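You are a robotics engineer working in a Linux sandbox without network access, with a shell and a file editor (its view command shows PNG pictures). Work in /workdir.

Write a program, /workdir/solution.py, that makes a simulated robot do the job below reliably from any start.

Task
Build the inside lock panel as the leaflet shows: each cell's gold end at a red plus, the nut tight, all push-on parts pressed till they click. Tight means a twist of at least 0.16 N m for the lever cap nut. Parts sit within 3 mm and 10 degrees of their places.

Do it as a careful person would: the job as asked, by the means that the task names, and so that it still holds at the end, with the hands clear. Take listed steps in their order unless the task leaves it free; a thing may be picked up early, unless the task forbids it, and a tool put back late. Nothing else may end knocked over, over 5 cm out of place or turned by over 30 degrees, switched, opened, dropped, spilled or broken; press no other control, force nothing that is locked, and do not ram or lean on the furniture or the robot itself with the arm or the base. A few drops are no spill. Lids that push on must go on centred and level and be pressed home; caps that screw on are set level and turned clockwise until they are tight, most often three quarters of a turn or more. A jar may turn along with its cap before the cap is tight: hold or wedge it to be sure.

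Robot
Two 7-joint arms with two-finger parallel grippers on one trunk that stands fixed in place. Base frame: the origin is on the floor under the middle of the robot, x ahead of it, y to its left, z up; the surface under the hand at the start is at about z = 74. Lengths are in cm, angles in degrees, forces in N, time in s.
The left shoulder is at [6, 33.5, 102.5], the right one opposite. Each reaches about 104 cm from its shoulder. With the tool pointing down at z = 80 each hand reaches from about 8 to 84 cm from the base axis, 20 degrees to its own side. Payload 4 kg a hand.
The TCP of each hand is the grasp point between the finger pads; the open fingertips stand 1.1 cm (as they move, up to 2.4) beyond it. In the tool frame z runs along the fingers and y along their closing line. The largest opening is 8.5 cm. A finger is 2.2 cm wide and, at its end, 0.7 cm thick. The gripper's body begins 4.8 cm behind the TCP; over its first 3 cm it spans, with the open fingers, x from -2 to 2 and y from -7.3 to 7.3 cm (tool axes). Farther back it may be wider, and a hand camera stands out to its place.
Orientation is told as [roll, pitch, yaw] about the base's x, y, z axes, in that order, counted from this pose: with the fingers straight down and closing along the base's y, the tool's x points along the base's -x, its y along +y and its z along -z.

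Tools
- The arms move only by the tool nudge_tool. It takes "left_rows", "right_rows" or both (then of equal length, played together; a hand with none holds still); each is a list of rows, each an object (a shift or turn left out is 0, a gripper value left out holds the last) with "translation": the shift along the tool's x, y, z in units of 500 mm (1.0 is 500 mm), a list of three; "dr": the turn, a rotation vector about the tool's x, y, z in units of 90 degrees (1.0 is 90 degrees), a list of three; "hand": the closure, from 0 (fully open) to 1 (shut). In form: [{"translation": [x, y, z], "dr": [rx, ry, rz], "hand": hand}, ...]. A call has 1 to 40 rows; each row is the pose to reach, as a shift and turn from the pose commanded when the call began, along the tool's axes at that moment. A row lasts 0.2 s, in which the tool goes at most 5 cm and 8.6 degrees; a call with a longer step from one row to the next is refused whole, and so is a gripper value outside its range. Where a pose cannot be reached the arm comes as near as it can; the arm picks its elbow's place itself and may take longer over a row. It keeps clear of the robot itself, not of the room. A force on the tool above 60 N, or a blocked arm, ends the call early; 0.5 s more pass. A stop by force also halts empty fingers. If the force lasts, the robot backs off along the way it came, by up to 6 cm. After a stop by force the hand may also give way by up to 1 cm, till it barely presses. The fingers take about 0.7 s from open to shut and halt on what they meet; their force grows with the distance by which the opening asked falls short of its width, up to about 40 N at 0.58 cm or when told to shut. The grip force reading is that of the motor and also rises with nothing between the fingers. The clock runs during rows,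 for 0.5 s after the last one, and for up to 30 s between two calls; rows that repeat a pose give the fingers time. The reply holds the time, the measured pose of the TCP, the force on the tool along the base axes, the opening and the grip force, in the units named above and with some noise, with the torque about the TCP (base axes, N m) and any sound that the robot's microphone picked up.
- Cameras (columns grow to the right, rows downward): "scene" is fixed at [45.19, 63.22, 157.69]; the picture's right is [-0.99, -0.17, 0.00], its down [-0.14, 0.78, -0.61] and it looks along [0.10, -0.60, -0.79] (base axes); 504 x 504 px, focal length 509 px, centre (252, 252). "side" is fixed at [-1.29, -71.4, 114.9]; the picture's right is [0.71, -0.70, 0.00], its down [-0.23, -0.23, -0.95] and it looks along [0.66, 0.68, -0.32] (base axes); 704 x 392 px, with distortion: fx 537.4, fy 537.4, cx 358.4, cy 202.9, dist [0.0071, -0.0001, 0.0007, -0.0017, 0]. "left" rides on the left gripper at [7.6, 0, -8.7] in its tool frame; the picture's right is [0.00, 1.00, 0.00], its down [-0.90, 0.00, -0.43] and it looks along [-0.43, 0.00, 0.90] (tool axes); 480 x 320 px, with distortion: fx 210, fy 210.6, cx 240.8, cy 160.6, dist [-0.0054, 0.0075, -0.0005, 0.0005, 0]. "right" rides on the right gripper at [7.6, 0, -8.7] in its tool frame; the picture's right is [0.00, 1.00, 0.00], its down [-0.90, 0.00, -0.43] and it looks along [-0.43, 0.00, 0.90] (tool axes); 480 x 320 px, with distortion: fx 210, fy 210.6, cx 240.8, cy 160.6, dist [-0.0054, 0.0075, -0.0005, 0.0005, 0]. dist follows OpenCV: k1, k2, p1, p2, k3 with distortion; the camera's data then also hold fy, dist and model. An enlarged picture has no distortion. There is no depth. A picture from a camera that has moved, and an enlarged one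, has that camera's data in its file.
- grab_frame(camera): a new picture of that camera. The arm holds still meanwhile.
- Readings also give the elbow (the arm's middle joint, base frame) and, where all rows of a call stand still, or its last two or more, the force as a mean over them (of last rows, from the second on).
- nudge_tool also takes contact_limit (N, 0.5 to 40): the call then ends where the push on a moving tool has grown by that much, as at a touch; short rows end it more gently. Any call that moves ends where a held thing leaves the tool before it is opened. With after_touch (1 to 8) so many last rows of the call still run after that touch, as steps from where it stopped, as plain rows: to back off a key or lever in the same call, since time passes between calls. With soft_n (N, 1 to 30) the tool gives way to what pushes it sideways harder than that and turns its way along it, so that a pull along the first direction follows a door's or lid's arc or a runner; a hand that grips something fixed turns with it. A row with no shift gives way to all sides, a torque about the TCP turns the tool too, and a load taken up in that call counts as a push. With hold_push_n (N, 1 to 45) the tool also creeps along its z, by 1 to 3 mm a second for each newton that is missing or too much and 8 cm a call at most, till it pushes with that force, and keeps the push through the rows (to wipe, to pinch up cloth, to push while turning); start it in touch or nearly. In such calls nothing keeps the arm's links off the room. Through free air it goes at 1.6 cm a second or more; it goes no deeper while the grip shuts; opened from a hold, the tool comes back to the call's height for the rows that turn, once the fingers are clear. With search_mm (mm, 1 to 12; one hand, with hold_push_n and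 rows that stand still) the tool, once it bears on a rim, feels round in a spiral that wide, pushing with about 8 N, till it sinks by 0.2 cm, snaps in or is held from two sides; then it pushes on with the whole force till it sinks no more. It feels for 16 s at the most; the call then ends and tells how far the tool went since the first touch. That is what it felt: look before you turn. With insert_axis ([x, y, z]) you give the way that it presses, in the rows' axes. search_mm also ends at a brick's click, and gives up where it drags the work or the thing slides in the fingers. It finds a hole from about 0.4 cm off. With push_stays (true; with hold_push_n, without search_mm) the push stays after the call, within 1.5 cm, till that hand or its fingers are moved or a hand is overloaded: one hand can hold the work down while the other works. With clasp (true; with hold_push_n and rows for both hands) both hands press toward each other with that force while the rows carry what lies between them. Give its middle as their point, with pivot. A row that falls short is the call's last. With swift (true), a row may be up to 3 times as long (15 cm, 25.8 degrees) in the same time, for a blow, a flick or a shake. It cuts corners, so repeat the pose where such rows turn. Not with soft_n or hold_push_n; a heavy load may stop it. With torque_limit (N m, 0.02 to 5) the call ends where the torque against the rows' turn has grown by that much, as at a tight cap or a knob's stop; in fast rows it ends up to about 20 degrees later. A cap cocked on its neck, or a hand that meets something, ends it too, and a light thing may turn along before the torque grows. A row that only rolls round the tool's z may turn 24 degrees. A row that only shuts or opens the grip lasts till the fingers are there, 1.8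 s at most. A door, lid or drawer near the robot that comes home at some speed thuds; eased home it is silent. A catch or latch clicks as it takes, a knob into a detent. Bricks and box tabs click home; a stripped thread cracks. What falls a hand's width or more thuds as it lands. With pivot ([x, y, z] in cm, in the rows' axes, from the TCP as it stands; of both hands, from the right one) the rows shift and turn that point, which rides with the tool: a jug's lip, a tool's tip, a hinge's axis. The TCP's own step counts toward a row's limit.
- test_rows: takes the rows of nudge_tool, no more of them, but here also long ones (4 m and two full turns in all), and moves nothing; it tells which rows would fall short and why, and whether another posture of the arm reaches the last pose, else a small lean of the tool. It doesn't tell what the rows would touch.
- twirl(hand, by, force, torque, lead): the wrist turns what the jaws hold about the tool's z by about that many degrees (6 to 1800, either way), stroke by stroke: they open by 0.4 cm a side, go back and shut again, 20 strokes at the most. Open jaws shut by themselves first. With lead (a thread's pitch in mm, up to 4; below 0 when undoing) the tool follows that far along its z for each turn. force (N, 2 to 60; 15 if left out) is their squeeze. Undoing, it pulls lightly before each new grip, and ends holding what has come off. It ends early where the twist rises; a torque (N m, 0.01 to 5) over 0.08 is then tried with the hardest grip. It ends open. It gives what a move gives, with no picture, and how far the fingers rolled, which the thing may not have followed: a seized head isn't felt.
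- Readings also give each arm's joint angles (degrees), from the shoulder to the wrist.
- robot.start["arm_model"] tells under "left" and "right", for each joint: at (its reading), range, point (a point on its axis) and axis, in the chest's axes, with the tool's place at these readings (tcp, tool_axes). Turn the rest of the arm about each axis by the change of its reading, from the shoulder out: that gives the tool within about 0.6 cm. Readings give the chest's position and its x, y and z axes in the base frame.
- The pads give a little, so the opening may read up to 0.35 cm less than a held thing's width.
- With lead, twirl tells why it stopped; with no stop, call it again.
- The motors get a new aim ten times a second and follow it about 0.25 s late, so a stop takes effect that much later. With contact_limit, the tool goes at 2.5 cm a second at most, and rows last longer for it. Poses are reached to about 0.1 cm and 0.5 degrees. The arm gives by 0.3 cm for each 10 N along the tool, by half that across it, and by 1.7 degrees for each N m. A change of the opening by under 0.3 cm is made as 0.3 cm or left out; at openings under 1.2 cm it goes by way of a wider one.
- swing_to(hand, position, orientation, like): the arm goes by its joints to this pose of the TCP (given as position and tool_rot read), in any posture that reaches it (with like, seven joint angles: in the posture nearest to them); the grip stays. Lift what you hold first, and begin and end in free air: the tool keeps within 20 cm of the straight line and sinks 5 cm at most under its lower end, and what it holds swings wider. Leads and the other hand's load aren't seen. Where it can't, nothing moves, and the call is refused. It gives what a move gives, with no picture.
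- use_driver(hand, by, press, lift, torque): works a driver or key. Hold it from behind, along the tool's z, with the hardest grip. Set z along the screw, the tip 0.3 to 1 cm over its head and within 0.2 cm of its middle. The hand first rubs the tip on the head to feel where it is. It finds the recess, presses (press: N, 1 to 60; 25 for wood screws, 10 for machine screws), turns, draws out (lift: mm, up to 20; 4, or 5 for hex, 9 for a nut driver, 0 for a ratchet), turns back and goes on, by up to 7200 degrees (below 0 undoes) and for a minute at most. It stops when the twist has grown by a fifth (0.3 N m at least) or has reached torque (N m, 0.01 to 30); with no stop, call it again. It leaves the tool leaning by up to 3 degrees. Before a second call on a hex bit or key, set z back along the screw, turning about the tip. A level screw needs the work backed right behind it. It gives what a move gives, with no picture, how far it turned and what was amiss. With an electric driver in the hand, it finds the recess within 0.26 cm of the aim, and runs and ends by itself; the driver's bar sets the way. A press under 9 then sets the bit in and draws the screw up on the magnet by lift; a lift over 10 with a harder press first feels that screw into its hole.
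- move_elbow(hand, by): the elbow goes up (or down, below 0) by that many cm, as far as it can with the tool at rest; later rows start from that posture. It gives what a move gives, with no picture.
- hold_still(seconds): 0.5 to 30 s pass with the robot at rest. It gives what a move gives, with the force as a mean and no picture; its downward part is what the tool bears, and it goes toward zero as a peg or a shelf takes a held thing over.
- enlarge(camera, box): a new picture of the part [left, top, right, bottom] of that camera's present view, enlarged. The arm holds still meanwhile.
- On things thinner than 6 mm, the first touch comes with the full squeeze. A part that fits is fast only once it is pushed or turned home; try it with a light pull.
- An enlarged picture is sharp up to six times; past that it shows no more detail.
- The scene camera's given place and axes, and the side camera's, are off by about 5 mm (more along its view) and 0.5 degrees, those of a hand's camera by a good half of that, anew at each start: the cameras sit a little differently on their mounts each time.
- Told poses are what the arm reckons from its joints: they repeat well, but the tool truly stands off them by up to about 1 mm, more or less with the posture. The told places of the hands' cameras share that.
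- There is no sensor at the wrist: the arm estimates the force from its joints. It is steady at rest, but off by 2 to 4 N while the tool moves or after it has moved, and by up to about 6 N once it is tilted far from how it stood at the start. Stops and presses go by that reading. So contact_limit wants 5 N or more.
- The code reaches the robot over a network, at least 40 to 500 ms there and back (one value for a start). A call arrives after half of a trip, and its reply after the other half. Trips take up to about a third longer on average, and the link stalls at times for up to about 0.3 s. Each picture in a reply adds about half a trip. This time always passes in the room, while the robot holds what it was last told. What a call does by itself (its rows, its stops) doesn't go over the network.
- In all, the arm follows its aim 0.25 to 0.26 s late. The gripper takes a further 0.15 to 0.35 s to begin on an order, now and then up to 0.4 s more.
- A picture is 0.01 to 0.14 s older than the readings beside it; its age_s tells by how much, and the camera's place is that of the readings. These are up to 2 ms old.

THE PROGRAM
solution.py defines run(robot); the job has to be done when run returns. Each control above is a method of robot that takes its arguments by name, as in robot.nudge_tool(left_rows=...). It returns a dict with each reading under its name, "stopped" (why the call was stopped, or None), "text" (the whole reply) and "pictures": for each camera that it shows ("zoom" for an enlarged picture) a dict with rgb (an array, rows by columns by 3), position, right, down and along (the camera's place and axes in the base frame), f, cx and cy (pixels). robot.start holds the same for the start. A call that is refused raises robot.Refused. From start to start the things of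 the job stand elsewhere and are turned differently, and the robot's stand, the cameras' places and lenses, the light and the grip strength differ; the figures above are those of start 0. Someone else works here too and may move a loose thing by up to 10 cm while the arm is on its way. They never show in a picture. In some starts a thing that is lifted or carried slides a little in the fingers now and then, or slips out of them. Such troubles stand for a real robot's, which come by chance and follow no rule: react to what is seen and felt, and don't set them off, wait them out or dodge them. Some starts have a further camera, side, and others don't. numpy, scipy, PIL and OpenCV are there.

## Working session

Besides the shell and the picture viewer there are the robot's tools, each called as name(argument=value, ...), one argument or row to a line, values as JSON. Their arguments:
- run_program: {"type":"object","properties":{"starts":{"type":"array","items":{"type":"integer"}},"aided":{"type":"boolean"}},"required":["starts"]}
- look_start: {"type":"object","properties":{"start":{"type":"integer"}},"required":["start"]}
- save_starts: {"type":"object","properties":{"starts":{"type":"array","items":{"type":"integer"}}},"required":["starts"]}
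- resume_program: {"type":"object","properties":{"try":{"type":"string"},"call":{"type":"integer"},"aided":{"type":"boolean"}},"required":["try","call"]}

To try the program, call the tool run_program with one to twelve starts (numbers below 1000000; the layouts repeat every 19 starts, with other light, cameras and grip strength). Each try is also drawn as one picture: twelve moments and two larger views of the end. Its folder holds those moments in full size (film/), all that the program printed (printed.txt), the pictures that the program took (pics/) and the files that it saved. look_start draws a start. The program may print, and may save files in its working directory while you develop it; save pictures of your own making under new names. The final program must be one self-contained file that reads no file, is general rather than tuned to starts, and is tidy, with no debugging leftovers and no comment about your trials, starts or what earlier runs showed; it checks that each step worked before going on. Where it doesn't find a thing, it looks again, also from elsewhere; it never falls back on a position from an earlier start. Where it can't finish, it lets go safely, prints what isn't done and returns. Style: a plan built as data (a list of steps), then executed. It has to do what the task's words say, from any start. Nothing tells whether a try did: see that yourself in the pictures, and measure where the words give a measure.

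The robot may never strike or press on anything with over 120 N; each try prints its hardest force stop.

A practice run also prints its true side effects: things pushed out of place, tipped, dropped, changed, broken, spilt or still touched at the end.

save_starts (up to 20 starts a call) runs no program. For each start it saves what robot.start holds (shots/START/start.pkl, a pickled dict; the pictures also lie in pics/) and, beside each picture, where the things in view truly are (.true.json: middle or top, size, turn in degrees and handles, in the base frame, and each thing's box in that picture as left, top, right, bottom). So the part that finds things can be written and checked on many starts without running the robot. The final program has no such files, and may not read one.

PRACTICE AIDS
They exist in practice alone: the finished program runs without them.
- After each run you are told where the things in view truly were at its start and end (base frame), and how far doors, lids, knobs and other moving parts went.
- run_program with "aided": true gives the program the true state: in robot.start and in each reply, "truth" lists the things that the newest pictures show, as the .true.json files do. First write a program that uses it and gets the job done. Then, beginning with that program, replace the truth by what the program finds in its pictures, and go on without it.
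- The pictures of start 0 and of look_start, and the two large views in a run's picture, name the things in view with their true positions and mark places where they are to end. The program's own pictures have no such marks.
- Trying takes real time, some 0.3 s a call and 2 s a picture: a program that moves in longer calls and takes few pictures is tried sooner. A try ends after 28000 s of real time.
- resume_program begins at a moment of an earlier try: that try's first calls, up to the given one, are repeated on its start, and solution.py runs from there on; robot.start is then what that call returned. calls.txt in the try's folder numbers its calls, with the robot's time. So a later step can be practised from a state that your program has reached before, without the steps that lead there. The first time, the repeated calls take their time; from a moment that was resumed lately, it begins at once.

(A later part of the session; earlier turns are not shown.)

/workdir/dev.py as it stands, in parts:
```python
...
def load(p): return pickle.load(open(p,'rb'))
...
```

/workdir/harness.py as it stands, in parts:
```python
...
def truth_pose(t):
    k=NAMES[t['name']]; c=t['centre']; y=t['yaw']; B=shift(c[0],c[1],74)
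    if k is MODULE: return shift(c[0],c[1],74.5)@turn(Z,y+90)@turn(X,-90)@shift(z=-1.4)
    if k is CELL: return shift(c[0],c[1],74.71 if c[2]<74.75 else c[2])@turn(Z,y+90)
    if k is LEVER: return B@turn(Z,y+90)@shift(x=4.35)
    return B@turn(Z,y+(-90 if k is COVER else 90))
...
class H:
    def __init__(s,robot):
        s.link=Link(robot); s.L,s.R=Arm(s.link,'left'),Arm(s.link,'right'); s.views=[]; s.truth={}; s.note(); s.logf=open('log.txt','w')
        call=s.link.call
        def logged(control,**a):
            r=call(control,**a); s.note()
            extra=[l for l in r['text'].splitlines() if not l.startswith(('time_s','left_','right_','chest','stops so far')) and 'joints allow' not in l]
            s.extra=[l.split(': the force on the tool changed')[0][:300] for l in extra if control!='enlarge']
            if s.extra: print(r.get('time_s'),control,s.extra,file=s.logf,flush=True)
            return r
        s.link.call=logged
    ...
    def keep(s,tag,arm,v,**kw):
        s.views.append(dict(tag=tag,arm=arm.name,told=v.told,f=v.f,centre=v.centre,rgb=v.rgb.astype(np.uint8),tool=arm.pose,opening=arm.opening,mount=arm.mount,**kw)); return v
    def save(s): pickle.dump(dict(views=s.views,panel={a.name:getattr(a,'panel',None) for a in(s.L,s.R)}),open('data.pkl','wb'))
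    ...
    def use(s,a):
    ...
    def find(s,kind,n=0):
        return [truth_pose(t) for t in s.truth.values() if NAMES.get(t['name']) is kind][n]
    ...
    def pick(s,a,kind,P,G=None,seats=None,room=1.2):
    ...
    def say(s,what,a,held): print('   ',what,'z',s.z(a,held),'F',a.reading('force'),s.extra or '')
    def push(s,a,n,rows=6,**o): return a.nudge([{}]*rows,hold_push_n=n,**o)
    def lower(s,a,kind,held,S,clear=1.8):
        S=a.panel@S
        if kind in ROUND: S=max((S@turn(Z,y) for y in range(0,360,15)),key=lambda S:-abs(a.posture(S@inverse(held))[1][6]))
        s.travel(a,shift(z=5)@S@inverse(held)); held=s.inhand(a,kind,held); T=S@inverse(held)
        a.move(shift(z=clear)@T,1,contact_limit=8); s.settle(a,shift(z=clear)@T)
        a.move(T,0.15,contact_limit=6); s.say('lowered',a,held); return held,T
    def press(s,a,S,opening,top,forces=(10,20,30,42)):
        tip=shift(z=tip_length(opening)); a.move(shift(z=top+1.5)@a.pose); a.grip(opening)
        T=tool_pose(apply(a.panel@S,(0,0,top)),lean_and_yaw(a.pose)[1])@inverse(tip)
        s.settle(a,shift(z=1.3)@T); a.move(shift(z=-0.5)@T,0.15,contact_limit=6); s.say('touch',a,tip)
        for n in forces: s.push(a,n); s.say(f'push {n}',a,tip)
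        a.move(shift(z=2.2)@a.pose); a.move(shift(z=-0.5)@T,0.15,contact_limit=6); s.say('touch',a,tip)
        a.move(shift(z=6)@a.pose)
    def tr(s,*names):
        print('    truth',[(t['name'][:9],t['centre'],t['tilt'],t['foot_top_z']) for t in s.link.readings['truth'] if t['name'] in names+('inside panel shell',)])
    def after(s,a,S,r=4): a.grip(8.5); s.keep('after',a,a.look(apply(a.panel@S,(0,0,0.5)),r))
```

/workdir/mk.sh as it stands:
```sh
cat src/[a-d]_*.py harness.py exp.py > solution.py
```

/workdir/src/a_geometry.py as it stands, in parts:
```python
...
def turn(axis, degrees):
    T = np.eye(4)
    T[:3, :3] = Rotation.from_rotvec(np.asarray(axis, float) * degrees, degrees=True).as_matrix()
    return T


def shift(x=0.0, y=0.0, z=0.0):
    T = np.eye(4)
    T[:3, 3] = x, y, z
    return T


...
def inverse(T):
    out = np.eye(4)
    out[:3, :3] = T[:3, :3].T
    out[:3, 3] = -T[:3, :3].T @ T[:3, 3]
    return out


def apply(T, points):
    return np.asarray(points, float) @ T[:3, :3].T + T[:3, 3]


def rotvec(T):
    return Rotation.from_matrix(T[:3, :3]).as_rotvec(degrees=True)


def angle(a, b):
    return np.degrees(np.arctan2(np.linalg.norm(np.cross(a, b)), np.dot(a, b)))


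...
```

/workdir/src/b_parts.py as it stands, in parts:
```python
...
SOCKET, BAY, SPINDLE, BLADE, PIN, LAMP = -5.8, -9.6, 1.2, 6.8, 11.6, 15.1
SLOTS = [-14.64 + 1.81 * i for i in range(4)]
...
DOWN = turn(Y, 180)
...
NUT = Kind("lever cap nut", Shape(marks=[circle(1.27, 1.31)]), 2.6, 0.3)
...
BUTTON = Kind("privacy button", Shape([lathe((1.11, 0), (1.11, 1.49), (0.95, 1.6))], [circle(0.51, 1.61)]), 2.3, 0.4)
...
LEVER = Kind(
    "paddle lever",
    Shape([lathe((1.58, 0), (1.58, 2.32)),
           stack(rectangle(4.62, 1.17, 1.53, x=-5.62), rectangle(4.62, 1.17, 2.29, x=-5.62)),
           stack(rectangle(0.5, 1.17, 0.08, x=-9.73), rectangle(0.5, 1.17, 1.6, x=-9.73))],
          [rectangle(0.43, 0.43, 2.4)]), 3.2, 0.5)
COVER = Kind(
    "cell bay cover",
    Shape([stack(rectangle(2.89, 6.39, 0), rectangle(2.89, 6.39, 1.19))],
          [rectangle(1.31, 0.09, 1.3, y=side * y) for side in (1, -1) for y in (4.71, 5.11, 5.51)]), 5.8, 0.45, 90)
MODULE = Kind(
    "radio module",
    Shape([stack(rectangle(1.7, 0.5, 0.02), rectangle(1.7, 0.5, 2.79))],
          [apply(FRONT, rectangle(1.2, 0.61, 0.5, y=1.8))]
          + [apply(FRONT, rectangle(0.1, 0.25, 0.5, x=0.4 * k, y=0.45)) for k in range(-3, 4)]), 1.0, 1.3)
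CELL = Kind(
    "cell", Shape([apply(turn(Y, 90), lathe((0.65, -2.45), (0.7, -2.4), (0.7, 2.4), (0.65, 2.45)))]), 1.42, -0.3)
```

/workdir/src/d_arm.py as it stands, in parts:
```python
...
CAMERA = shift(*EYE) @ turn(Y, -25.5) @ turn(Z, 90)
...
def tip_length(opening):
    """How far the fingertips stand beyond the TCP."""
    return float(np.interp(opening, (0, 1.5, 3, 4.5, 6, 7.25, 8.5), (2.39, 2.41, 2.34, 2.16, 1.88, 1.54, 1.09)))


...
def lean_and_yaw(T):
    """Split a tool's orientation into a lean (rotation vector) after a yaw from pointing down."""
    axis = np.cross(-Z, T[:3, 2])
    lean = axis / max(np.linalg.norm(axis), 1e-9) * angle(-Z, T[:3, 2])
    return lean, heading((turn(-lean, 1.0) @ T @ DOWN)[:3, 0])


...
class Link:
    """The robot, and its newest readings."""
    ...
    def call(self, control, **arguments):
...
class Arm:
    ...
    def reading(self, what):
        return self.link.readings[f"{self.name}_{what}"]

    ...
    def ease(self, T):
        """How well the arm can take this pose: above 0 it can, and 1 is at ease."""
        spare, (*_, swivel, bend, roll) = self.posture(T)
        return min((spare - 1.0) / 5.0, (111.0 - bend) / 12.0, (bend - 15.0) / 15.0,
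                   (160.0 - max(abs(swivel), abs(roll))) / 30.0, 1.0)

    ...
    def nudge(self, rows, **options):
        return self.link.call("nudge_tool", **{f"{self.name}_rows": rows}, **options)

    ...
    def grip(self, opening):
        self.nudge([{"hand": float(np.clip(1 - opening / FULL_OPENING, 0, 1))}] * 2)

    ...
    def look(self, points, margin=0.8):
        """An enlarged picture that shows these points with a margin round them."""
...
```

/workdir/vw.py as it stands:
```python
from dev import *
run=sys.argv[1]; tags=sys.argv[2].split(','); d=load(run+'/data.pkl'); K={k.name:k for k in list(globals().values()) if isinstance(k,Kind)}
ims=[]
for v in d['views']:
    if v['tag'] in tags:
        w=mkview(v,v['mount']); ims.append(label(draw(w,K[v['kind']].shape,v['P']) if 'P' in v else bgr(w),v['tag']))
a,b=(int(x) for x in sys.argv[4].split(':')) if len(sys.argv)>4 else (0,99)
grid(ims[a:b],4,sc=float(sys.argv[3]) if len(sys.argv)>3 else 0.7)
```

run_program(
  starts=[3],
  aided=true,
)

```text
start 3: the program ran to its end; ended at 392 s after 250 calls; force stops 0; side effects: none; picture: runs/011_start3/film.png
truly, at the start (base frame, cm): large trim ring middle [63.9, 35.4, 74.4], turned 91.0 degrees; medium trim ring middle [44.9, 23.8, 74.4], turned -135.0 degrees; small trim ring middle [52.4, 37.8, 74.4], turned 113.0 degrees; paddle lever middle [74.3, 42.0, 75.2], turned 65.0 degrees; battery cell middle [47.6, -7.7, 74.7], turned -32.0 degrees; battery cell middle [41.5, -14.7, 74.7], turned 119.0 degrees; battery cell middle [58.0, -33.5, 74.7], turned -80.0 degrees; battery cell middle [41.0, -31.0, 74.7], turned 27.0 degrees; lever cap nut middle [59.0, 28.1, 74.7], turned 147.0 degrees; turn piece middle [54.6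, 45.7, 75.0], turned 37.0 degrees; privacy button middle [44.5, 0.6, 74.8], turned -158.0 degrees; lamp lens middle [46.9, 32.1, 74.6], turned -34.0 degrees; radio module middle [76.8, -20.3, 74.5], turned -7.0 degrees; cell bay cover middle [61.4, -24.3, 74.6], turned -90.0 degrees; cell rest middle [47.5, -27.0, 74.5], turned -90.0 degrees; inside panel shell middle [59.0, 5.0, 78.1], turned -90.0 degrees
truly, at the end (base frame, cm): large trim ring middle [59.1, 6.1, 77.9], turned 61.0 degrees; medium trim ring middle [59.1, 11.7, 77.9], turned -135.0 degrees; small trim ring middle [59.1, 16.5, 77.9], turned 105.0 degrees; paddle lever middle [54.7, 6.2, 79.4], turned -90.0 degrees; battery cell middle [47.6, -7.7, 74.7], turned -32.0 degrees; battery cell middle [41.5, -14.7, 74.7], turned 119.0 degrees; battery cell middle [58.0, -33.5, 74.7], turned -80.0 degrees; battery cell middle [41.0, -31.0, 74.7], turned 27.0 degrees; lever cap nut middle [59.0, 28.1, 74.7], turned 147.0 degrees; turn piece middle [59.1, 11.7, 79.4], turned 90.0 degrees; privacy button middle [44.5, 0.6, 74.8], turned -158.0 degrees; lamp lens middle [59.1, 20.0, 78.2], turned -44.0 degrees; radio module middle [76.8, -20.3, 74.5], turned -7.0 degrees; cell bay cover middle [61.4, -24.3, 74.6], turned -90.0 degrees; inside panel shell middle [59.1, 4.9, 78.1], turned -90.0 degrees; panel leaflet middle [84.1, 6.8, 87.3], turned -99.0 degrees
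38 F [-1.8, -0.9, 1.3] ['stopped in row 5 (left hand)']
    truth [('small tri', [59.1, 16.5, 77.9], 0, [77.5, 78.3]), ('inside pa', [59.1, 4.9, 78.1], 0, [74.8, 81.4])]
lamp lens ag 0.92 0.89 [0.03 0.03 0.  ] stop None open 1.39 at [ 0.01 -0.09 -0.02]
   hand [-0.15 -0.17  0.06  0.08 -1.21 -0.  ] free [-0.2  -0.17  0.13] y -0.12 ag 0.93
   hand [ 0.01 -0.02  0.03  0.06  0.36  0.  ] free [-0.01 -0.02  0.05] y -0.13 ag 0.92
    lowered z 3.47 F [0.5, 0.6, 1.4] 
    push z 3.45 F [-0.9, 0.4, 7.4] 
    touch z 4.98 F [0.1, -0.8, 1.6] ['stopped in row 11 (left hand)']
    push 10 z 4.93 F [-1.9, -1.6, 10.4] 
    push 20 z 4.81 F [-5.4, -0.6, 20.5] ['heard: snap']
    push 30 z 4.8 F [-7.8, 1.0, 30.1] 
    push 42 z 4.79 F [-12.2, 2.3, 41.9] 
    touch z 4.85 F [0.1, -1.0, 0.5] ['stopped in row 5 (left hand)']
    truth [('lamp lens', [59.1, 20.0, 78.2], 0, [77.5, 78.8]), ('inside pa', [59.1, 4.9, 78.1], 0, [74.8, 81.4])]
turn piece ag 0.85 0.72 [0.01 0.04 0.  ] stop None open 0.88 at [ 0.02 -0.04 -0.03]
   hand [-0.01 -0.07  0.02 -0.06 -0.05 -0.25] free [-0.04 -0.07  0.06] y -0.07 ag 0.94
   hand [ 0.02 -0.07  0.01  0.26  0.08 -0.07] free [ 0.01 -0.08  0.04] y -0.15 ag 0.9
    lowered z 4.42 F [0.0, 0.7, 2.5] ['stopped in row 8 (left hand)']
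    push z 4.41 F [0.8, 0.9, 7.8] 
    touch z 6.6 F [-0.2, 0.0, 1.5] ['stopped in row 10 (left hand)']
    push 10 z 6.58 F [-2.2, 1.6, 10.4] 
    push 20 z 6.56 F [-4.6, 1.9, 19.6] 
    push 30 z 6.44 F [-10.4, 4.3, 30.2] ['heard: snap']
    push 42 z 6.44 F [-14.2, 5.9, 41.5] 
    touch z 6.47 F [0.1, -0.4, 1.9] ['stopped in row 4 (left hand)']
    truth [('turn piec', [59.1, 11.7, 79.4], 0, [78.3, 80.4]), ('inside pa', [59.1, 4.9, 78.1], 0, [74.8, 81.4])]
paddle lever ag 0.83 0.8 [-0.01 -0.02  0.  ] stop None open 3.2 at [-0.02 -0.01 -0.03]
   hand [-0.07 -0.02 -0.02 -0.02 -0.93 -0.15] free [-0.05 -0.02 -0.06] y -0.01 ag 0.79
   hand [-0.13 -0.13 -0.02 -0.02 -0.03 -0.07] free [-0.11 -0.13 -0.05] y -0.14 ag 0.8
    lowered z 4.37 F [0.6, 0.9, 0.8] ['stopped in row 27 (left hand)']
    push z 4.37 F [-1.5, 2.2, 7.0] 
    touch z 6.79 F [0.0, 0.3, 1.6] ['stopped in row 10 (left hand)']
    push 10 z 6.78 F [-1.8, 0.7, 9.7] 
    push 20 z 6.78 F [-5.1, 2.8, 20.2] 
    push 30 z 6.77 F [-7.8, 4.3, 29.4] 
    push 42 z 6.77 F [-11.8, 6.5, 41.9] 
    touch z 6.78 F [-0.2, 0.8, 1.3] ['stopped in row 5 (left hand)']
    truth [('paddle le', [54.7, 6.2, 79.4], 2, [78.0, 80.8]), ('inside pa', [59.1, 4.9, 78.1], 0, [74.8, 81.4])]
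```

```bash
cd /workdir; head -36 runs/011_start3/printed.txt; python3 vw.py runs/011_start3 low,hand,after 0.62
```

```text
left [-0.05  0.19 -0.14  0.08 -0.01 -0.03] [ 0.02 -0.14 -0.34 -0.02  0.2   0.33]
large trim ring ag 0.84 0.9 [-0.    0.01  0.  ] stop None open 4.69 at [-0.01  0.03  0.05]
   hand [ 0.01 -0.12 -0.   -0.34  0.11 -0.  ] free [ 0.01 -0.12 -0.  ] y -0.16 ag 0.93
   hand [-0.05  0.09 -0.02  0.14 -0.29 -0.  ] free [-0.04  0.09 -0.03] y -0.07 ag 0.91
    lowered z 3.52 F [0.4, 0.0, 2.8] 
    push z 3.52 F [-1.1, 1.3, 8.0] 
    touch z 4.37 F [-0.6, 0.6, 0.9] ['stopped in row 12 (left hand)']
    push 10 z 4.36 F [-3.9, 2.6, 9.6] 
    push 20 z 4.35 F [-7.8, 4.8, 20.6] 
    push 30 z 4.34 F [-11.1, 6.5, 29.9] 
    push 42 z 4.36 F [-13.5, 8.1, 41.3] 
    touch z 4.35 F [-1.1, 1.2, 1.9] ['stopped in row 5 (left hand)']
    truth [('large tri', [59.1, 6.1, 77.9], 0, [77.5, 78.3]), ('inside pa', [59.1, 5.0, 78.1], 0, [74.8, 81.4])]
medium trim ring ag 1.0 0.97 [-0.03  0.05  0.  ] stop None open 3.64 at [-0.05 -0.03  0.02]
   hand [ 0.07 -0.12 -0.02 -0.13  0.11 -0.  ] free [ 0.08 -0.12 -0.04] y -0.12 ag 0.92
   hand [-0.06 -0.01  0.    0.02 -0.09 -0.  ] free [-0.06 -0.01  0.  ] y -0.13 ag 0.89
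    lowered z 3.51 F [0.1, 1.0, 3.7] 
    push z 3.51 F [-0.5, 0.7, 8.2] 
    touch z 4.35 F [-0.8, -0.7, 3.0] ['stopped in row 12 (left hand)']
    push 10 z 4.35 F [-3.3, 0.7, 10.9] 
    push 20 z 4.34 F [-5.9, 1.1, 19.8] 
    push 30 z 4.35 F [-8.1, 2.9, 28.8] 
    push 42 z 4.34 F [-12.2, 4.8, 42.7] 
    touch z 4.38 F [-0.7, -0.3, 4.4] ['stopped in row 5 (left hand)']
    truth [('medium tr', [59.1, 11.7, 77.9], 0, [77.5, 78.3]), ('inside pa', [59.1, 4.9, 78.1], 0, [74.8, 81.4])]
small trim ring ag 0.99 0.93 [-0.01  0.05  0.  ] stop None open 2.96 at [-0.01  0.02  0.02]
   hand [ 0.02 -0.03 -0.   -0.03  0.37  0.  ] free [ 0.03 -0.03 -0.01] y -0.1 ag 0.97
   hand [-0.04 -0.   -0.02 -0.13 -0.24 -0.  ] free [-0.02 -0.01 -0.05] y -0.11 ag 0.93
    lowered z 3.51 F [-1.3, 0.6, 4.6] 
    push z 3.5 F [-2.4, 1.1, 7.8] 
    touch z 4.36 F [-1.9, 0.2, 1.4] ['stopped in row 11 (left hand)']
    push 10 z 4.34 F [-2.3, 1.9, 12.0] 
    push 20 z 4.33 F [-4.0, 1.5, 19.8] 
    push 30 z 4.34 F [-7.3, 2.3, 30.0] 
    push 42 z 4.34 F [-11.4, 3.7, 41.8] 
    touch z 4.38 F [-1.8, -0.9, 1.3] ['stopped in row 5 (left hand)']
```

View /workdir/view/m.png

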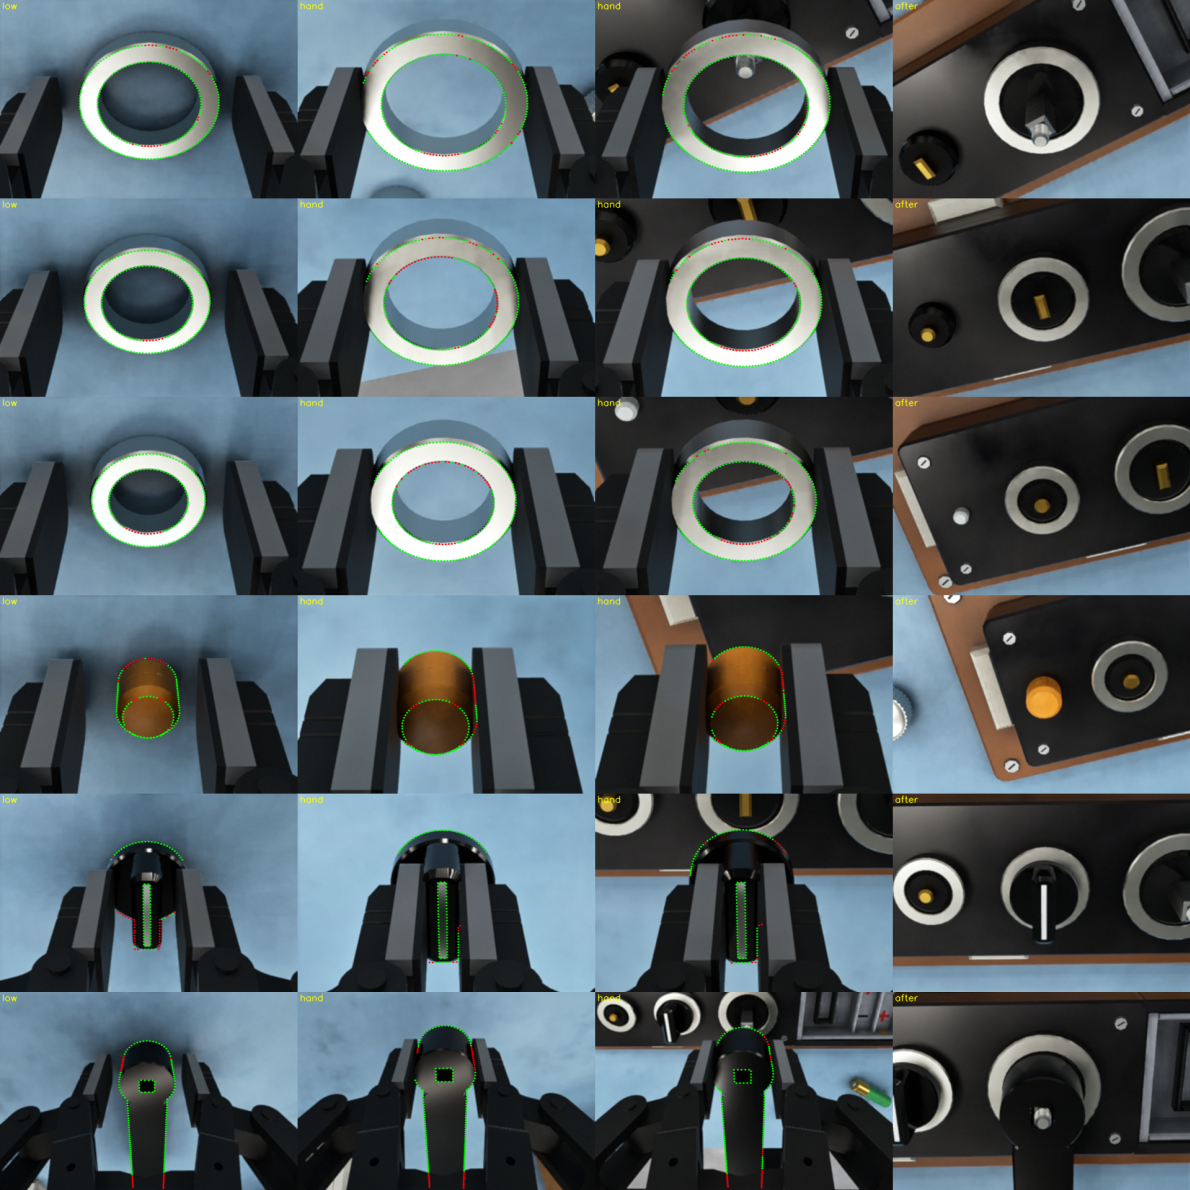

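```bash
cd /workdir; python3 - <<'E'
from dev import *
np.set_printoptions(precision=2,suppress=True,linewidth=200)
d=load('runs/011_start3/data.pkl')
for v in d['views']:
    if v['tag'] in('hand',):
        E=inverse(CAMERA)@inverse(v['tool'])@v['told']; C=inverse(v['told'])@v['P']
        print(v['kind'][:8],E[:3,3],rotvec(E),'in cam',C[:3,3],round(v['f']),v['centre'],v['opening'])
E
```

```text
large tr [-0.07 -0.01  0.06] [ 0.02 -0.09  0.06] in cam [-0.07  2.14 13.11] 747 [242.4  19.4] 4.69
large tr [-0.    0.03  0.02] [ 0.01 -0.01  0.1 ] in cam [-0.06  2.15 13.15] 751 [249.6  20.4] 4.69
medium t [-0.05 -0.02  0.05] [ 0.03 -0.02  0.01] in cam [-0.07  2.05 13.23] 899 [238.7  -4.7] 3.64
medium t [-0.03  0.01  0.1 ] [-0.11 -0.13  0.05] in cam [-0.06  2.03 13.21] 897 [247.2  -2.3] 3.64
small tr [-0.02 -0.01  0.08] [ 0.06 -0.05  0.08] in cam [-0.06  2.04 13.31] 1049 [243.6 -32.1] 2.96
small tr [-0.04  0.02  0.04] [0.02 0.01 0.05] in cam [-0.06  2.05 13.35] 1048 [248.6 -32. ] 2.96
lamp len [-0.05  0.02  0.05] [-0.03 -0.01  0.09] in cam [-0.06  2.   13.65] 1259 [232.4 -49.6] 1.39
lamp len [-0.07 -0.    0.05] [-0.03 -0.03  0.04] in cam [-0.06  1.99 13.67] 1259 [250.2 -55.6] 1.39
turn pie [0.   0.03 0.07] [ 0.01 -0.04  0.08] in cam [-0.06  1.68 14.15] 846 [240.8  23. ] 0.88
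turn pie [-0.06 -0.01  0.05] [-0.02 -0.04  0.07] in cam [-0.07  1.68 14.16] 851 [242.8  22.1] 0.88
paddle l [ 0.06 -0.1  -0.03] [-0.02 -0.03  0.12] in cam [-0.06  2.02 13.71] 377 [240.2  33.1] 3.2
paddle l [-0.07  0.03  0.03] [-0.01 -0.    0.07] in cam [-0.06  2.02 13.69] 373 [241.1  36.3] 3.2
```

```bash
cd /workdir; python3 - <<'E'
from dev import *
np.set_printoptions(precision=3,suppress=True,linewidth=200)
d=load('runs/011_start3/data.pkl')
for v in d['views'][:14]:
    E=inverse(v['tool'])@v['told']
    print(v['tag'],v['tool'][:3,3],v['told'][:3,3],E[:3,3],rotvec(inverse(CAMERA)@E))
E
cat runs/011_start3/pics/$(ls runs/011_start3/pics | grep json | head -8 | tail -1) | head -c 700; grep -n "def pose" -A4 src/d_arm.py
```

```text
calib [59.02 -0.54 91.91] [ 58.99  -8.07 100.62] [ 7.56   0.047 -8.684] [ 0.011 -0.053  0.101]
calib [56.95 11.96 92.2 ] [55.94  1.77 97.43] [ 7.624  0.067 -8.607] [-0.021 -0.058  0.041]
calib [55.59 13.95 91.95] [ 63.18  13.96 100.57] [ 7.59  -0.068 -8.62 ] [ 0.057 -0.024  0.043]
calib [58.89  0.75 91.63] [68.16  3.24 98.02] [ 7.582 -0.092 -8.688] [0.064 0.025 0.065]
calib [59.03 -7.4  91.92] [ 59.     0.3  100.55] [ 7.685 -0.032 -8.643] [ 0.05  -0.112  0.076]
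calib [57.18  5.52 89.67] [ 55.79   9.64 100.39] [ 7.661 -0.061 -8.668] [0.047 0.042 0.058]
part [63.9  35.33 84.12] [71.46 35.62 92.78] [ 7.595 -0.073 -8.634] [-0.003 -0.011  0.068]
low [63.8  35.49 76.11] [71.37 35.66 84.75] [ 7.572 -0.053 -8.64 ] [0.023 0.002 0.11 ]
hand [63.76 35.46 82.13] [71.34 35.66 90.77] [ 7.582 -0.068 -8.64 ] [ 0.018 -0.091  0.055]
hand [58.85  6.32 84.43] [65.41  2.53 93.11] [ 7.561 -0.004 -8.693] [ 0.014 -0.007  0.098]
after [59.07  6.34 86.54] [65.62  2.62 95.19] [ 7.563 -0.042 -8.624] [ 0.057 -0.022  0.086]
part [44.84 23.82 84.32] [52.27 21.85 92.9 ] [ 7.596 -0.02  -8.66 ] [-0.014 -0.056  0.096]
low [44.78 24.02 76.25] [52.09 22.09 84.94] [ 7.576 -0.041 -8.677] [-0.011 -0.013  0.038]
hand [44.78 23.94 82.31] [52.11 22.01 90.97] [ 7.595 -0.046 -8.647] [ 0.033 -0.016  0.009]
{"position": [68.16, 3.24, 98.02], "right": [0.0311, -0.95, 0.3109], "down": [-0.7887, 0.1678, 0.5914], "along": [-0.6139, -0.2636, -0.7441], "f": 719.3, "cx": 256.5, "cy": 361.9, "age_s": 0.099}68:    def pose(self):
69-        roll, pitch, yaw = self.reading("tool_rot")
70-        return shift(*self.reading("position")) @ turn(Z, yaw) @ turn(Y, pitch) @ turn(X, roll) @ DOWN
71-
72-    @property
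```

```bash
cd /workdir; cat >> harness.py <<'E'
    def recall(s,run):
        d=pickle.load(open(f'/workdir/runs/{run}/data.pkl','rb'))
        for a in(s.L,s.R):
            if d['panel'][a.name] is not None: a.panel=d['panel'][a.name]; a.mount=[v for v in d['views'] if v['arm']==a.name][-1]['mount']
        s.link.robot.start.setdefault('pictures',{})
    def see(s): s.link.call('grab_frame',camera='scene')
E
python3 - <<'E'
s=open('/workdir/harness.py').read()
s=s.replace("        s.link=Link(robot);","""        if 'arm_model' not in robot.start:
            d=pickle.load(open('/workdir/shots/%d/start.pkl'%START,'rb'))
            for k in('arm_model','pictures'): robot.start[k]=d[k]
        s.link=Link(robot);""")
open('/workdir/harness.py','w').write(s)
E
cat > exp.py <<'E'
START=3
def run(robot):
    h=H(robot); a=h.L; h.recall('011_start3'); h.see()
    try:
        kind=BUTTON; S=shift(0,PIN,4.2)
        held=h.pick(a,kind,h.find(kind)); held,T=h.lower(a,kind,held,S,1.2)
        h.push(a,8); h.say('push',a,held)
        a.grip(kind.width+1); h.press(a,S,0,1.6); h.after(a,S); h.tr(kind.name)
        kind=NUT; S=shift(0,SPINDLE,6.4)
        held=h.pick(a,kind,h.find(kind)); held,T=h.lower(a,kind,held,S,1.6)
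        h.push(a,5); h.say('push',a,held)
        for i in range(3):
            r=h.link.call('twirl',hand='left',by=720,force=20,torque=0.22,lead=1.0); h.say('twirl',a,held); print(r['time_s'],a.reading('moment'),a.opening)
            h.keep('after',a,a.look(apply(a.panel@S,(0,0,0.5)),3)); h.tr(kind.name,LEVER.name)
    finally: h.save()
E
sh mk.sh
```

```text
(no output)
```

resume_program(
  try="011_start3",
  call=250,
  aided=true,
)

```text
start 3: the program crashed; ended at 398 s after 4 calls; force stops 0; side effects: none; picture: runs/012_start3/film.png
truly, at the start (base frame, cm): large trim ring middle [63.9, 35.4, 74.4], turned 91.0 degrees; medium trim ring middle [44.9, 23.8, 74.4], turned -135.0 degrees; small trim ring middle [52.4, 37.8, 74.4], turned 113.0 degrees; paddle lever middle [74.3, 42.0, 75.2], turned 65.0 degrees; battery cell middle [47.6, -7.7, 74.7], turned -32.0 degrees; battery cell middle [41.5, -14.7, 74.7], turned 119.0 degrees; battery cell middle [58.0, -33.5, 74.7], turned -80.0 degrees; battery cell middle [41.0, -31.0, 74.7], turned 27.0 degrees; lever cap nut middle [59.0, 28.1, 74.7], turned 147.0 degrees; turn piece middle [54.6, 45.7, 75.0], turned 37.0 degrees; privacy button middle [44.5, 0.6, 74.8], turned -158.0 degrees; lamp lens middle [46.9, 32.1, 74.6], turned -34.0 degrees; radio module middle [76.8, -20.3, 74.5], turned -7.0 degrees; cell bay cover middle [61.4, -24.3, 74.6], turned -90.0 degrees; cell rest middle [47.5, -27.0, 74.5], turned -90.0 degrees; inside panel shell middle [59.0, 5.0, 78.1], turned -90.0 degrees
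truly, at the end (base frame, cm): large trim ring middle [59.1, 6.1, 77.9], turned 61.0 degrees; medium trim ring middle [59.1, 11.7, 77.9], turned -135.0 degrees; small trim ring middle [59.1, 16.5, 77.9], turned 105.0 degrees; paddle lever middle [54.7, 6.2, 79.4], turned -90.0 degrees; battery cell middle [47.6, -7.7, 74.7], turned -32.0 degrees; battery cell middle [41.5, -14.7, 74.7], turned 119.0 degrees; battery cell middle [58.0, -33.5, 74.7], turned -80.0 degrees; battery cell middle [41.0, -31.0, 74.7], turned 27.0 degrees; lever cap nut middle [59.0, 28.1, 74.7], turned 147.0 degrees; turn piece middle [59.1, 11.7, 79.4], turned 90.0 degrees; privacy button middle [44.5, 0.6, 74.8], turned -158.0 degrees; lamp lens middle [59.1, 20.0, 78.2], turned -44.0 degrees; radio module middle [76.8, -20.3, 74.5], turned -7.0 degrees; cell bay cover middle [61.4, -24.3, 74.6], turned -90.0 degrees; inside panel shell middle [59.1, 4.9, 78.1], turned -90.0 degrees; cell rest middle [47.5, -27.0, 74.5], turned -90.0 degrees
Traceback (most recent call last):
  File "solution.py", line 614, in run
    held=h.pick(a,kind,h.find(kind)); held,T=h.lower(a,kind,held,S,1.2)
  File "solution.py", line 565, in pick
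    P,ag=s.measure(a,kind,P); T=P@G
         ~~~~~~~~~^^^^^^^^^^
  File "solution.py", line 557, in measure
    v=s.keep(tag,a,a.look(apply(P,np.vstack(kind.shape.solids+kind.shape.marks)),1.2),kind=kind.name)
                   ~~~~~~^^^^^^^^^^^^^^^^^^^^^^^^^^^^^^^^^^^^^^^^^^^^^^^^^^^^^^^^^^^^
  File "solution.py", line 493, in look
    full = self.link.robot.start["pictures"][self.name]
           ~~~~~~~~~~~~~~~~~~~~~~~~~~~~~~~~~^^^^^^^^^^^
KeyError: 'left'
```

```bash
cd /workdir; python3 - <<'E'
s=open('/workdir/harness.py').read()
a=s.index("        if 'arm_model' not in robot.start:"); b=s.index("        s.link=Link(robot);")
s=s[:a]+"""        for n in('left','right'):
            if n not in robot.start['pictures']: robot.start['pictures'][n]=robot.grab_frame(camera=n)['pictures'][n]
"""+s[b:]
open('/workdir/harness.py','w').write(s)
E
sh mk.sh
```

```text
(no output)
```

resume_program(
  try="011_start3",
  call=250,
  aided=true,
)

```text
start 3: the program ran to its end; ended at 650 s after 70 calls; force stops 0; side effects: none; picture: runs/013_start3/film.png
truly, at the start (base frame, cm): large trim ring middle [63.9, 35.4, 74.4], turned 91.0 degrees; medium trim ring middle [44.9, 23.8, 74.4], turned -135.0 degrees; small trim ring middle [52.4, 37.8, 74.4], turned 113.0 degrees; paddle lever middle [74.3, 42.0, 75.2], turned 65.0 degrees; battery cell middle [47.6, -7.7, 74.7], turned -32.0 degrees; battery cell middle [41.5, -14.7, 74.7], turned 119.0 degrees; battery cell middle [58.0, -33.5, 74.7], turned -80.0 degrees; battery cell middle [41.0, -31.0, 74.7], turned 27.0 degrees; lever cap nut middle [59.0, 28.1, 74.7], turned 147.0 degrees; turn piece middle [54.6, 45.7, 75.0], turned 37.0 degrees; privacy button middle [44.5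, 0.6, 74.8], turned -158.0 degrees; lamp lens middle [46.9, 32.1, 74.6], turned -34.0 degrees; radio module middle [76.8, -20.3, 74.5], turned -7.0 degrees; cell bay cover middle [61.4, -24.3, 74.6], turned -90.0 degrees; cell rest middle [47.5, -27.0, 74.5], turned -90.0 degrees; inside panel shell middle [59.0, 5.0, 78.1], turned -90.0 degrees
truly, at the end (base frame, cm): large trim ring middle [59.0, 6.2, 77.9], turned 61.0 degrees; medium trim ring middle [59.1, 11.8, 77.9], turned -136.0 degrees; small trim ring middle [59.1, 16.6, 77.9], turned 105.0 degrees; paddle lever middle [54.8, 6.3, 79.5], turned -91.0 degrees; battery cell middle [47.6, -7.7, 74.7], turned -32.0 degrees; battery cell middle [41.5, -14.7, 74.7], turned 119.0 degrees; battery cell middle [58.0, -33.5, 74.7], turned -80.0 degrees; battery cell middle [41.0, -31.0, 74.7], turned 27.0 degrees; lever cap nut middle [59.1, 6.3, 81.4], turned 127.0 degrees; turn piece middle [59.1, 11.9, 79.4], turned 89.0 degrees; privacy button middle [59.1, 16.7, 79.1], turned -136.0 degrees; lamp lens middle [59.1, 20.2, 78.2], turned -45.0 degrees; radio module middle [76.8, -20.3, 74.5], turned -7.0 degrees; cell bay cover middle [61.4, -24.3, 74.6], turned -90.0 degrees; inside panel shell middle [59.1, 5.1, 78.1], turned -90.0 degrees; panel leaflet middle [84.1, 6.8, 87.3], turned -99.0 degrees
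privacy button ag 0.7 0.66 [0.02 0.04 0.  ] stop None open 2.28 at [-0.07  0.06  0.04]
   hand [0.04 0.04 0.02 0.08 1.49 0.  ] free [0.03 0.04 0.03] y -0.05 ag 0.77
   hand [-0.01 -0.07  0.01 -0.1  -0.13  0.  ] free [-0.02 -0.07  0.01] y -0.12 ag 0.84
    lowered z 4.38 F [-0.5, 1.4, 4.0] 
    push z 4.37 F [-1.8, 1.0, 7.4] 
    touch z 6.09 F [-0.2, -0.3, 2.2] ['stopped in row 10 (left hand)']
    push 10 z 6.07 F [-2.9, 0.5, 10.2] 
    push 20 z 6.05 F [-6.2, 1.8, 19.8] 
    push 30 z 5.96 F [-11.2, 3.2, 29.8] ['heard: snap']
    push 42 z 5.95 F [-15.3, 4.5, 41.3] 
    touch z 5.98 F [-0.8, 0.0, 2.3] ['stopped in row 4 (left hand)']
    truth [('privacy b', [59.1, 16.5, 79.1], 0, [78.3, 79.9]), ('inside pa', [59.1, 4.9, 78.1], 0, [74.8, 81.4])]
lever cap nut ag 0.81 0.77 [-0.01  0.    0.  ] stop None open 2.58 at [-0.02  0.04 -0.  ]
   hand [-0.   -0.06  0.02  0.06 -0.22 -0.  ] free [-0.07 -0.06  0.09] y -0.1 ag 0.83
   hand [-0.02 -0.03 -0.02 -0.27  1.4   0.  ] free [ 0.04 -0.03 -0.07] y -0.13 ag 0.89
    lowered z 7.32 F [-0.9, 0.7, 0.5] ['stopped in row 9 (left hand)']
    push z 7.32 F [-2.5, 1.4, 5.0] 
    twirl z 7.12 F [0.4, 1.6, -0.7] ['fingers rolled: 720.0', 'strokes: 5']
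528.9 [-0.21, -0.03, -0.08] 3.88
    truth [('paddle le', [54.6, 6.1, 79.4], 2, [78.0, 80.8]), ('lever cap', [59.0, 6.1, 81.8], 0, [81.1, 82.5]), ('inside pa', [59.0, 4.9, 78.1], 0, [74.8, 81.4])]
    twirl z 6.89 F [0.8, 1.2, 1.1] ['fingers rolled: 720.0', 'strokes: 5']
589.1 [-0.14, 0.25, -0.11] 3.88
    truth [('paddle le', [54.7, 6.2, 79.4], 2, [78.0, 80.8]), ('lever cap', [59.1, 6.2, 81.6], 0, [80.9, 82.3]), ('inside pa', [59.1, 5.0, 78.1], 0, [74.8, 81.4])]
    twirl z 6.66 F [-0.4, 0.4, -0.4] ['fingers rolled: 720.0', 'strokes: 5']
649.4 [-0.01, -0.08, 0.03] 3.84
    truth [('paddle le', [54.8, 6.3, 79.5], 0, [78.3, 80.7]), ('lever cap', [59.1, 6.3, 81.4], 0, [80.7, 82.1]), ('inside pa', [59.1, 5.1, 78.1], 0, [74.8, 81.4])]
```

```bash
cd /workdir; cat > exp.py <<'E'
def run(robot):
    h=H(robot); a=h.L; h.recall('011_start3'); h.see(); S=shift(0,SPINDLE,6.4); held=shift(z=2.66)
    try:
        for i in range(2):
            r=h.link.call('twirl',hand='left',by=720,force=20,torque=0.22,lead=1.0); h.say('twirl',a,held); print(r['time_s'],a.reading('moment'),a.opening,{k:v for k,v in r.items() if not k.startswith(('left_','right_','chest','text','truth'))})
            h.keep('after',a,a.look(apply(a.panel@S,(0,0,0.5)),3)); h.tr(NUT.name,LEVER.name)
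    finally: h.save()
E
sh mk.sh; tail -1 runs/013_start3/calls.txt
```

```text
320 649.5 s enlarge
```

resume_program(
  try="013_start3",
  call=320,
  aided=true,
)

```text
start 3: the program ran to its end; ended at 685 s after 7 calls; force stops 0; side effects: none; picture: runs/014_start3/film.png
truly, at the start (base frame, cm): large trim ring middle [63.9, 35.4, 74.4], turned 91.0 degrees; medium trim ring middle [44.9, 23.8, 74.4], turned -135.0 degrees; small trim ring middle [52.4, 37.8, 74.4], turned 113.0 degrees; paddle lever middle [74.3, 42.0, 75.2], turned 65.0 degrees; battery cell middle [47.6, -7.7, 74.7], turned -32.0 degrees; battery cell middle [41.5, -14.7, 74.7], turned 119.0 degrees; battery cell middle [58.0, -33.5, 74.7], turned -80.0 degrees; battery cell middle [41.0, -31.0, 74.7], turned 27.0 degrees; lever cap nut middle [59.0, 28.1, 74.7], turned 147.0 degrees; turn piece middle [54.6, 45.7, 75.0], turned 37.0 degrees; privacy button middle [44.5, 0.6, 74.8], turned -158.0 degrees; lamp lens middle [46.9, 32.1, 74.6], turned -34.0 degrees; radio module middle [76.8, -20.3, 74.5], turned -7.0 degrees; cell bay cover middle [61.4, -24.3, 74.6], turned -90.0 degrees; cell rest middle [47.5, -27.0, 74.5], turned -90.0 degrees; inside panel shell middle [59.0, 5.0, 78.1], turned -90.0 degrees
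truly, at the end (base frame, cm): large trim ring middle [59.0, 6.2, 77.9], turned 61.0 degrees; medium trim ring middle [59.1, 11.8, 77.9], turned -136.0 degrees; small trim ring middle [59.1, 16.6, 77.9], turned 105.0 degrees; paddle lever middle [54.7, 6.3, 79.5], turned -91.0 degrees; battery cell middle [47.6, -7.7, 74.7], turned -32.0 degrees; battery cell middle [41.5, -14.7, 74.7], turned 119.0 degrees; battery cell middle [58.0, -33.5, 74.7], turned -80.0 degrees; battery cell middle [41.0, -31.0, 74.7], turned 27.0 degrees; lever cap nut middle [59.1, 6.3, 81.4], turned 116.0 degrees; turn piece middle [59.1, 11.9, 79.4], turned 89.0 degrees; privacy button middle [59.1, 16.7, 79.1], turned -135.0 degrees; lamp lens middle [59.1, 20.2, 78.2], turned -45.0 degrees; radio module middle [76.8, -20.3, 74.5], turned -7.0 degrees; cell bay cover middle [61.4, -24.3, 74.6], turned -90.0 degrees; inside panel shell middle [59.1, 5.1, 78.1], turned -90.0 degrees; panel leaflet middle [84.1, 6.8, 87.3], turned -99.0 degrees
    twirl z 6.65 F [-1.4, -0.4, 0.1] ['fingers rolled: 11.0', 'strokes: 2', 'stopped: the twist at the wrist rose to the torque asked for']
672.2 [0.11, -0.2, -0.06] 3.84 {'stopped': 'the twist at the wrist rose to the torque asked for', 'time_s': 672.2, 'fingers rolled': 11.0, 'strokes': 2, 'pictures': {}}
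    truth [('paddle le', [54.7, 6.3, 79.5], 0, [78.3, 80.7]), ('lever cap', [59.1, 6.3, 81.4], 0, [80.7, 82.1]), ('inside pa', [59.1, 5.1, 78.1], 0, [74.8, 81.4])]
    twirl z 6.67 F [-0.7, -0.9, 1.4] ['fingers rolled: 2.0', 'strokes: 2', 'stopped: the twist at the wrist rose to the torque asked for']
684.4 [0.16, -0.19, -0.02] 3.84 {'stopped': 'the twist at the wrist rose to the torque asked for', 'time_s': 684.4, 'fingers rolled': 2.0, 'strokes': 2, 'pictures': {}}
    truth [('paddle le', [54.7, 6.3, 79.5], 0, [78.3, 80.7]), ('lever cap', [59.1, 6.3, 81.4], 0, [80.7, 82.1]), ('inside pa', [59.1, 5.1, 78.1], 0, [74.8, 81.4])]
```

```bash
cd /workdir; cat > exp.py <<'E'
def run(robot):
    h=H(robot); a=h.L; h.recall('011_start3')
    print(a.reading('moment'),a.reading('joint angles')[6]); a.grip(0); out=[]
    for i in range(34):
        a.nudge([{'dr':[0,0,(0.5 if i<8 else 2 if i<20 else 6)/90]}]*3); ex=h.extra; m=a.reading('moment')[2]; y=lean_and_yaw(a.pose)[1]
        r=h.link.call('enlarge',camera='left',box=[200,130,280,184]); t=[t for t in r['truth'] if t['name']==NUT.name][0]
        out.append(f"{y:.1f}/{t['yaw']:.0f}:{m}{ex or ''}")
    print(' '.join(out))
E
sh mk.sh; tail -1 runs/014_start3/calls.txt
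```

```text
327 684.5 s enlarge
```

resume_program(
  try="014_start3",
  call=325,
  aided=true,
)

```text
start 3: the program ran to its end; ended at 728 s after 71 calls; force stops 0; side effects: lever nut is still touched; picture: runs/015_start3/film.png
truly, at the start (base frame, cm): large trim ring middle [63.9, 35.4, 74.4], turned 91.0 degrees; medium trim ring middle [44.9, 23.8, 74.4], turned -135.0 degrees; small trim ring middle [52.4, 37.8, 74.4], turned 113.0 degrees; paddle lever middle [74.3, 42.0, 75.2], turned 65.0 degrees; battery cell middle [47.6, -7.7, 74.7], turned -32.0 degrees; battery cell middle [41.5, -14.7, 74.7], turned 119.0 degrees; battery cell middle [58.0, -33.5, 74.7], turned -80.0 degrees; battery cell middle [41.0, -31.0, 74.7], turned 27.0 degrees; lever cap nut middle [59.0, 28.1, 74.7], turned 147.0 degrees; turn piece middle [54.6, 45.7, 75.0], turned 37.0 degrees; privacy button middle [44.5, 0.6, 74.8], turned -158.0 degrees; lamp lens middle [46.9, 32.1, 74.6], turned -34.0 degrees; radio module middle [76.8, -20.3, 74.5], turned -7.0 degrees; cell bay cover middle [61.4, -24.3, 74.6], turned -90.0 degrees; cell rest middle [47.5, -27.0, 74.5], turned -90.0 degrees; inside panel shell middle [59.0, 5.0, 78.1], turned -90.0 degrees
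truly, at the end (base frame, cm): large trim ring middle [59.0, 6.2, 77.9], turned 61.0 degrees; medium trim ring middle [59.1, 11.8, 77.9], turned -136.0 degrees; small trim ring middle [59.1, 16.6, 77.9], turned 105.0 degrees; paddle lever middle [54.7, 6.4, 79.5], turned -91.0 degrees; battery cell middle [47.6, -7.7, 74.7], turned -32.0 degrees; battery cell middle [41.5, -14.7, 74.7], turned 119.0 degrees; battery cell middle [58.0, -33.5, 74.7], turned -80.0 degrees; battery cell middle [41.0, -31.0, 74.7], turned 27.0 degrees; lever cap nut middle [59.0, 6.3, 81.4], turned 96.0 degrees; turn piece middle [59.1, 11.9, 79.4], turned 89.0 degrees; privacy button middle [59.1, 16.7, 79.1], turned -136.0 degrees; lamp lens middle [59.1, 20.2, 78.2], turned -45.0 degrees; radio module middle [76.8, -20.3, 74.5], turned -7.0 degrees; cell bay cover middle [61.4, -24.3, 74.6], turned -90.0 degrees; inside panel shell middle [59.0, 5.1, 78.1], turned -90.0 degrees; panel leaflet middle [84.1, 6.8, 87.3], turned -99.0 degrees
[0.13, -0.19, -0.04] 15.4
133.4/118:0.02 132.9/117:0.18 132.4/117:0.18 132.0/117:0.08 131.6/116:0.09 130.7/116:0.23 130.4/115:0.16 130.1/115:0.25 128.0/113:0.22 126.1/112:0.22 124.1/110:0.34 121.9/109:0.32 120.2/107:0.43 118.2/105:0.4 116.1/104:0.5 114.1/102:0.45 112.5/101:0.45 110.5/100:0.4 108.5/98:0.35 106.3/98:0.37 100.0/98:0.15 93.8/97:0.1 87.7/97:-0.05 82.1/97:0.19 76.4/97:0.42 70.1/97:0.2 64.1/97:0.13 57.9/96:-0.02 51.9/96:0.13 46.3/96:0.39 39.9/96:0.1 33.9/96:0.09 27.6/96:-0.11 22.0/96:-0.05
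```

```bash
cd /workdir; cat > exp.py <<'E'
def run(robot):
    h=H(robot); a=h.R; h.use(a)
    try:
        kind=MODULE; P=h.find(kind); tip=shift(z=-tip_length(3.4))
        def G(tilt,flip):
            g=turn(X,90-tilt)@turn(Z,90+180*flip)@DOWN
            low=1.1*np.sin(np.radians(tilt))
            c=np.array([0,0.5-0.15-low,2.1-1.1*np.cos(np.radians(tilt))])
            return shift(*c)@g@tip
        opts=[(a.ease(P@G(t,f)),t,f) for t,f in((55,0),(55,1),(45,0),(45,1),(35,0),(35,1))]
        print([(round(e,2),t,f,round((P@G(t,f))[2,0],2),round(angle((P@G(t,f))[:3,2],-Z))) for e,t,f in opts])
        cells=sorted((truth_pose(t) for t in h.truth.values() if t['name']=='battery cell'),key=lambda P:P[1,3])
        for i,P in enumerate(cells):
            S=shift(0,SLOTS[i],2.58)@turn(Z,180*(i%2==0))
            held=h.pick(a,CELL,P,seats=[a.panel@S],room=1.0)
            held,T=h.lower(a,CELL,held,shift(z=(1.0,0.4,1.0,1.0)[i])@S,0.8)
            a.grip(1.42+0.4); h.keep('after',a,a.look(apply(a.panel@S,(0,0,0)),3.5)); print([(t['centre'],t['tilt']) for t in h.link.readings['truth'] if t['name']=='battery cell'])
            h.press(a,S,0,0.72); h.after(a,S); h.tr('battery cell')
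        S=shift(0,BAY,3.2)
        held=h.pick(a,COVER,h.find(COVER),seats=[a.panel@S,a.panel@S@turn(Z,180)])
        S=max((S,S@turn(Z,180)),key=lambda S:a.ease(a.panel@S@inverse(held)))
        held,T=h.lower(a,COVER,held,shift(z=-0.1)@S,1.2); h.push(a,8); h.say('push',a,held)
        a.grip(7); h.press(a,S,0,1.3); h.after(a,S,7); h.tr(COVER.name)
    finally: h.save()
E
sh mk.sh
```

```text
(no output)
```

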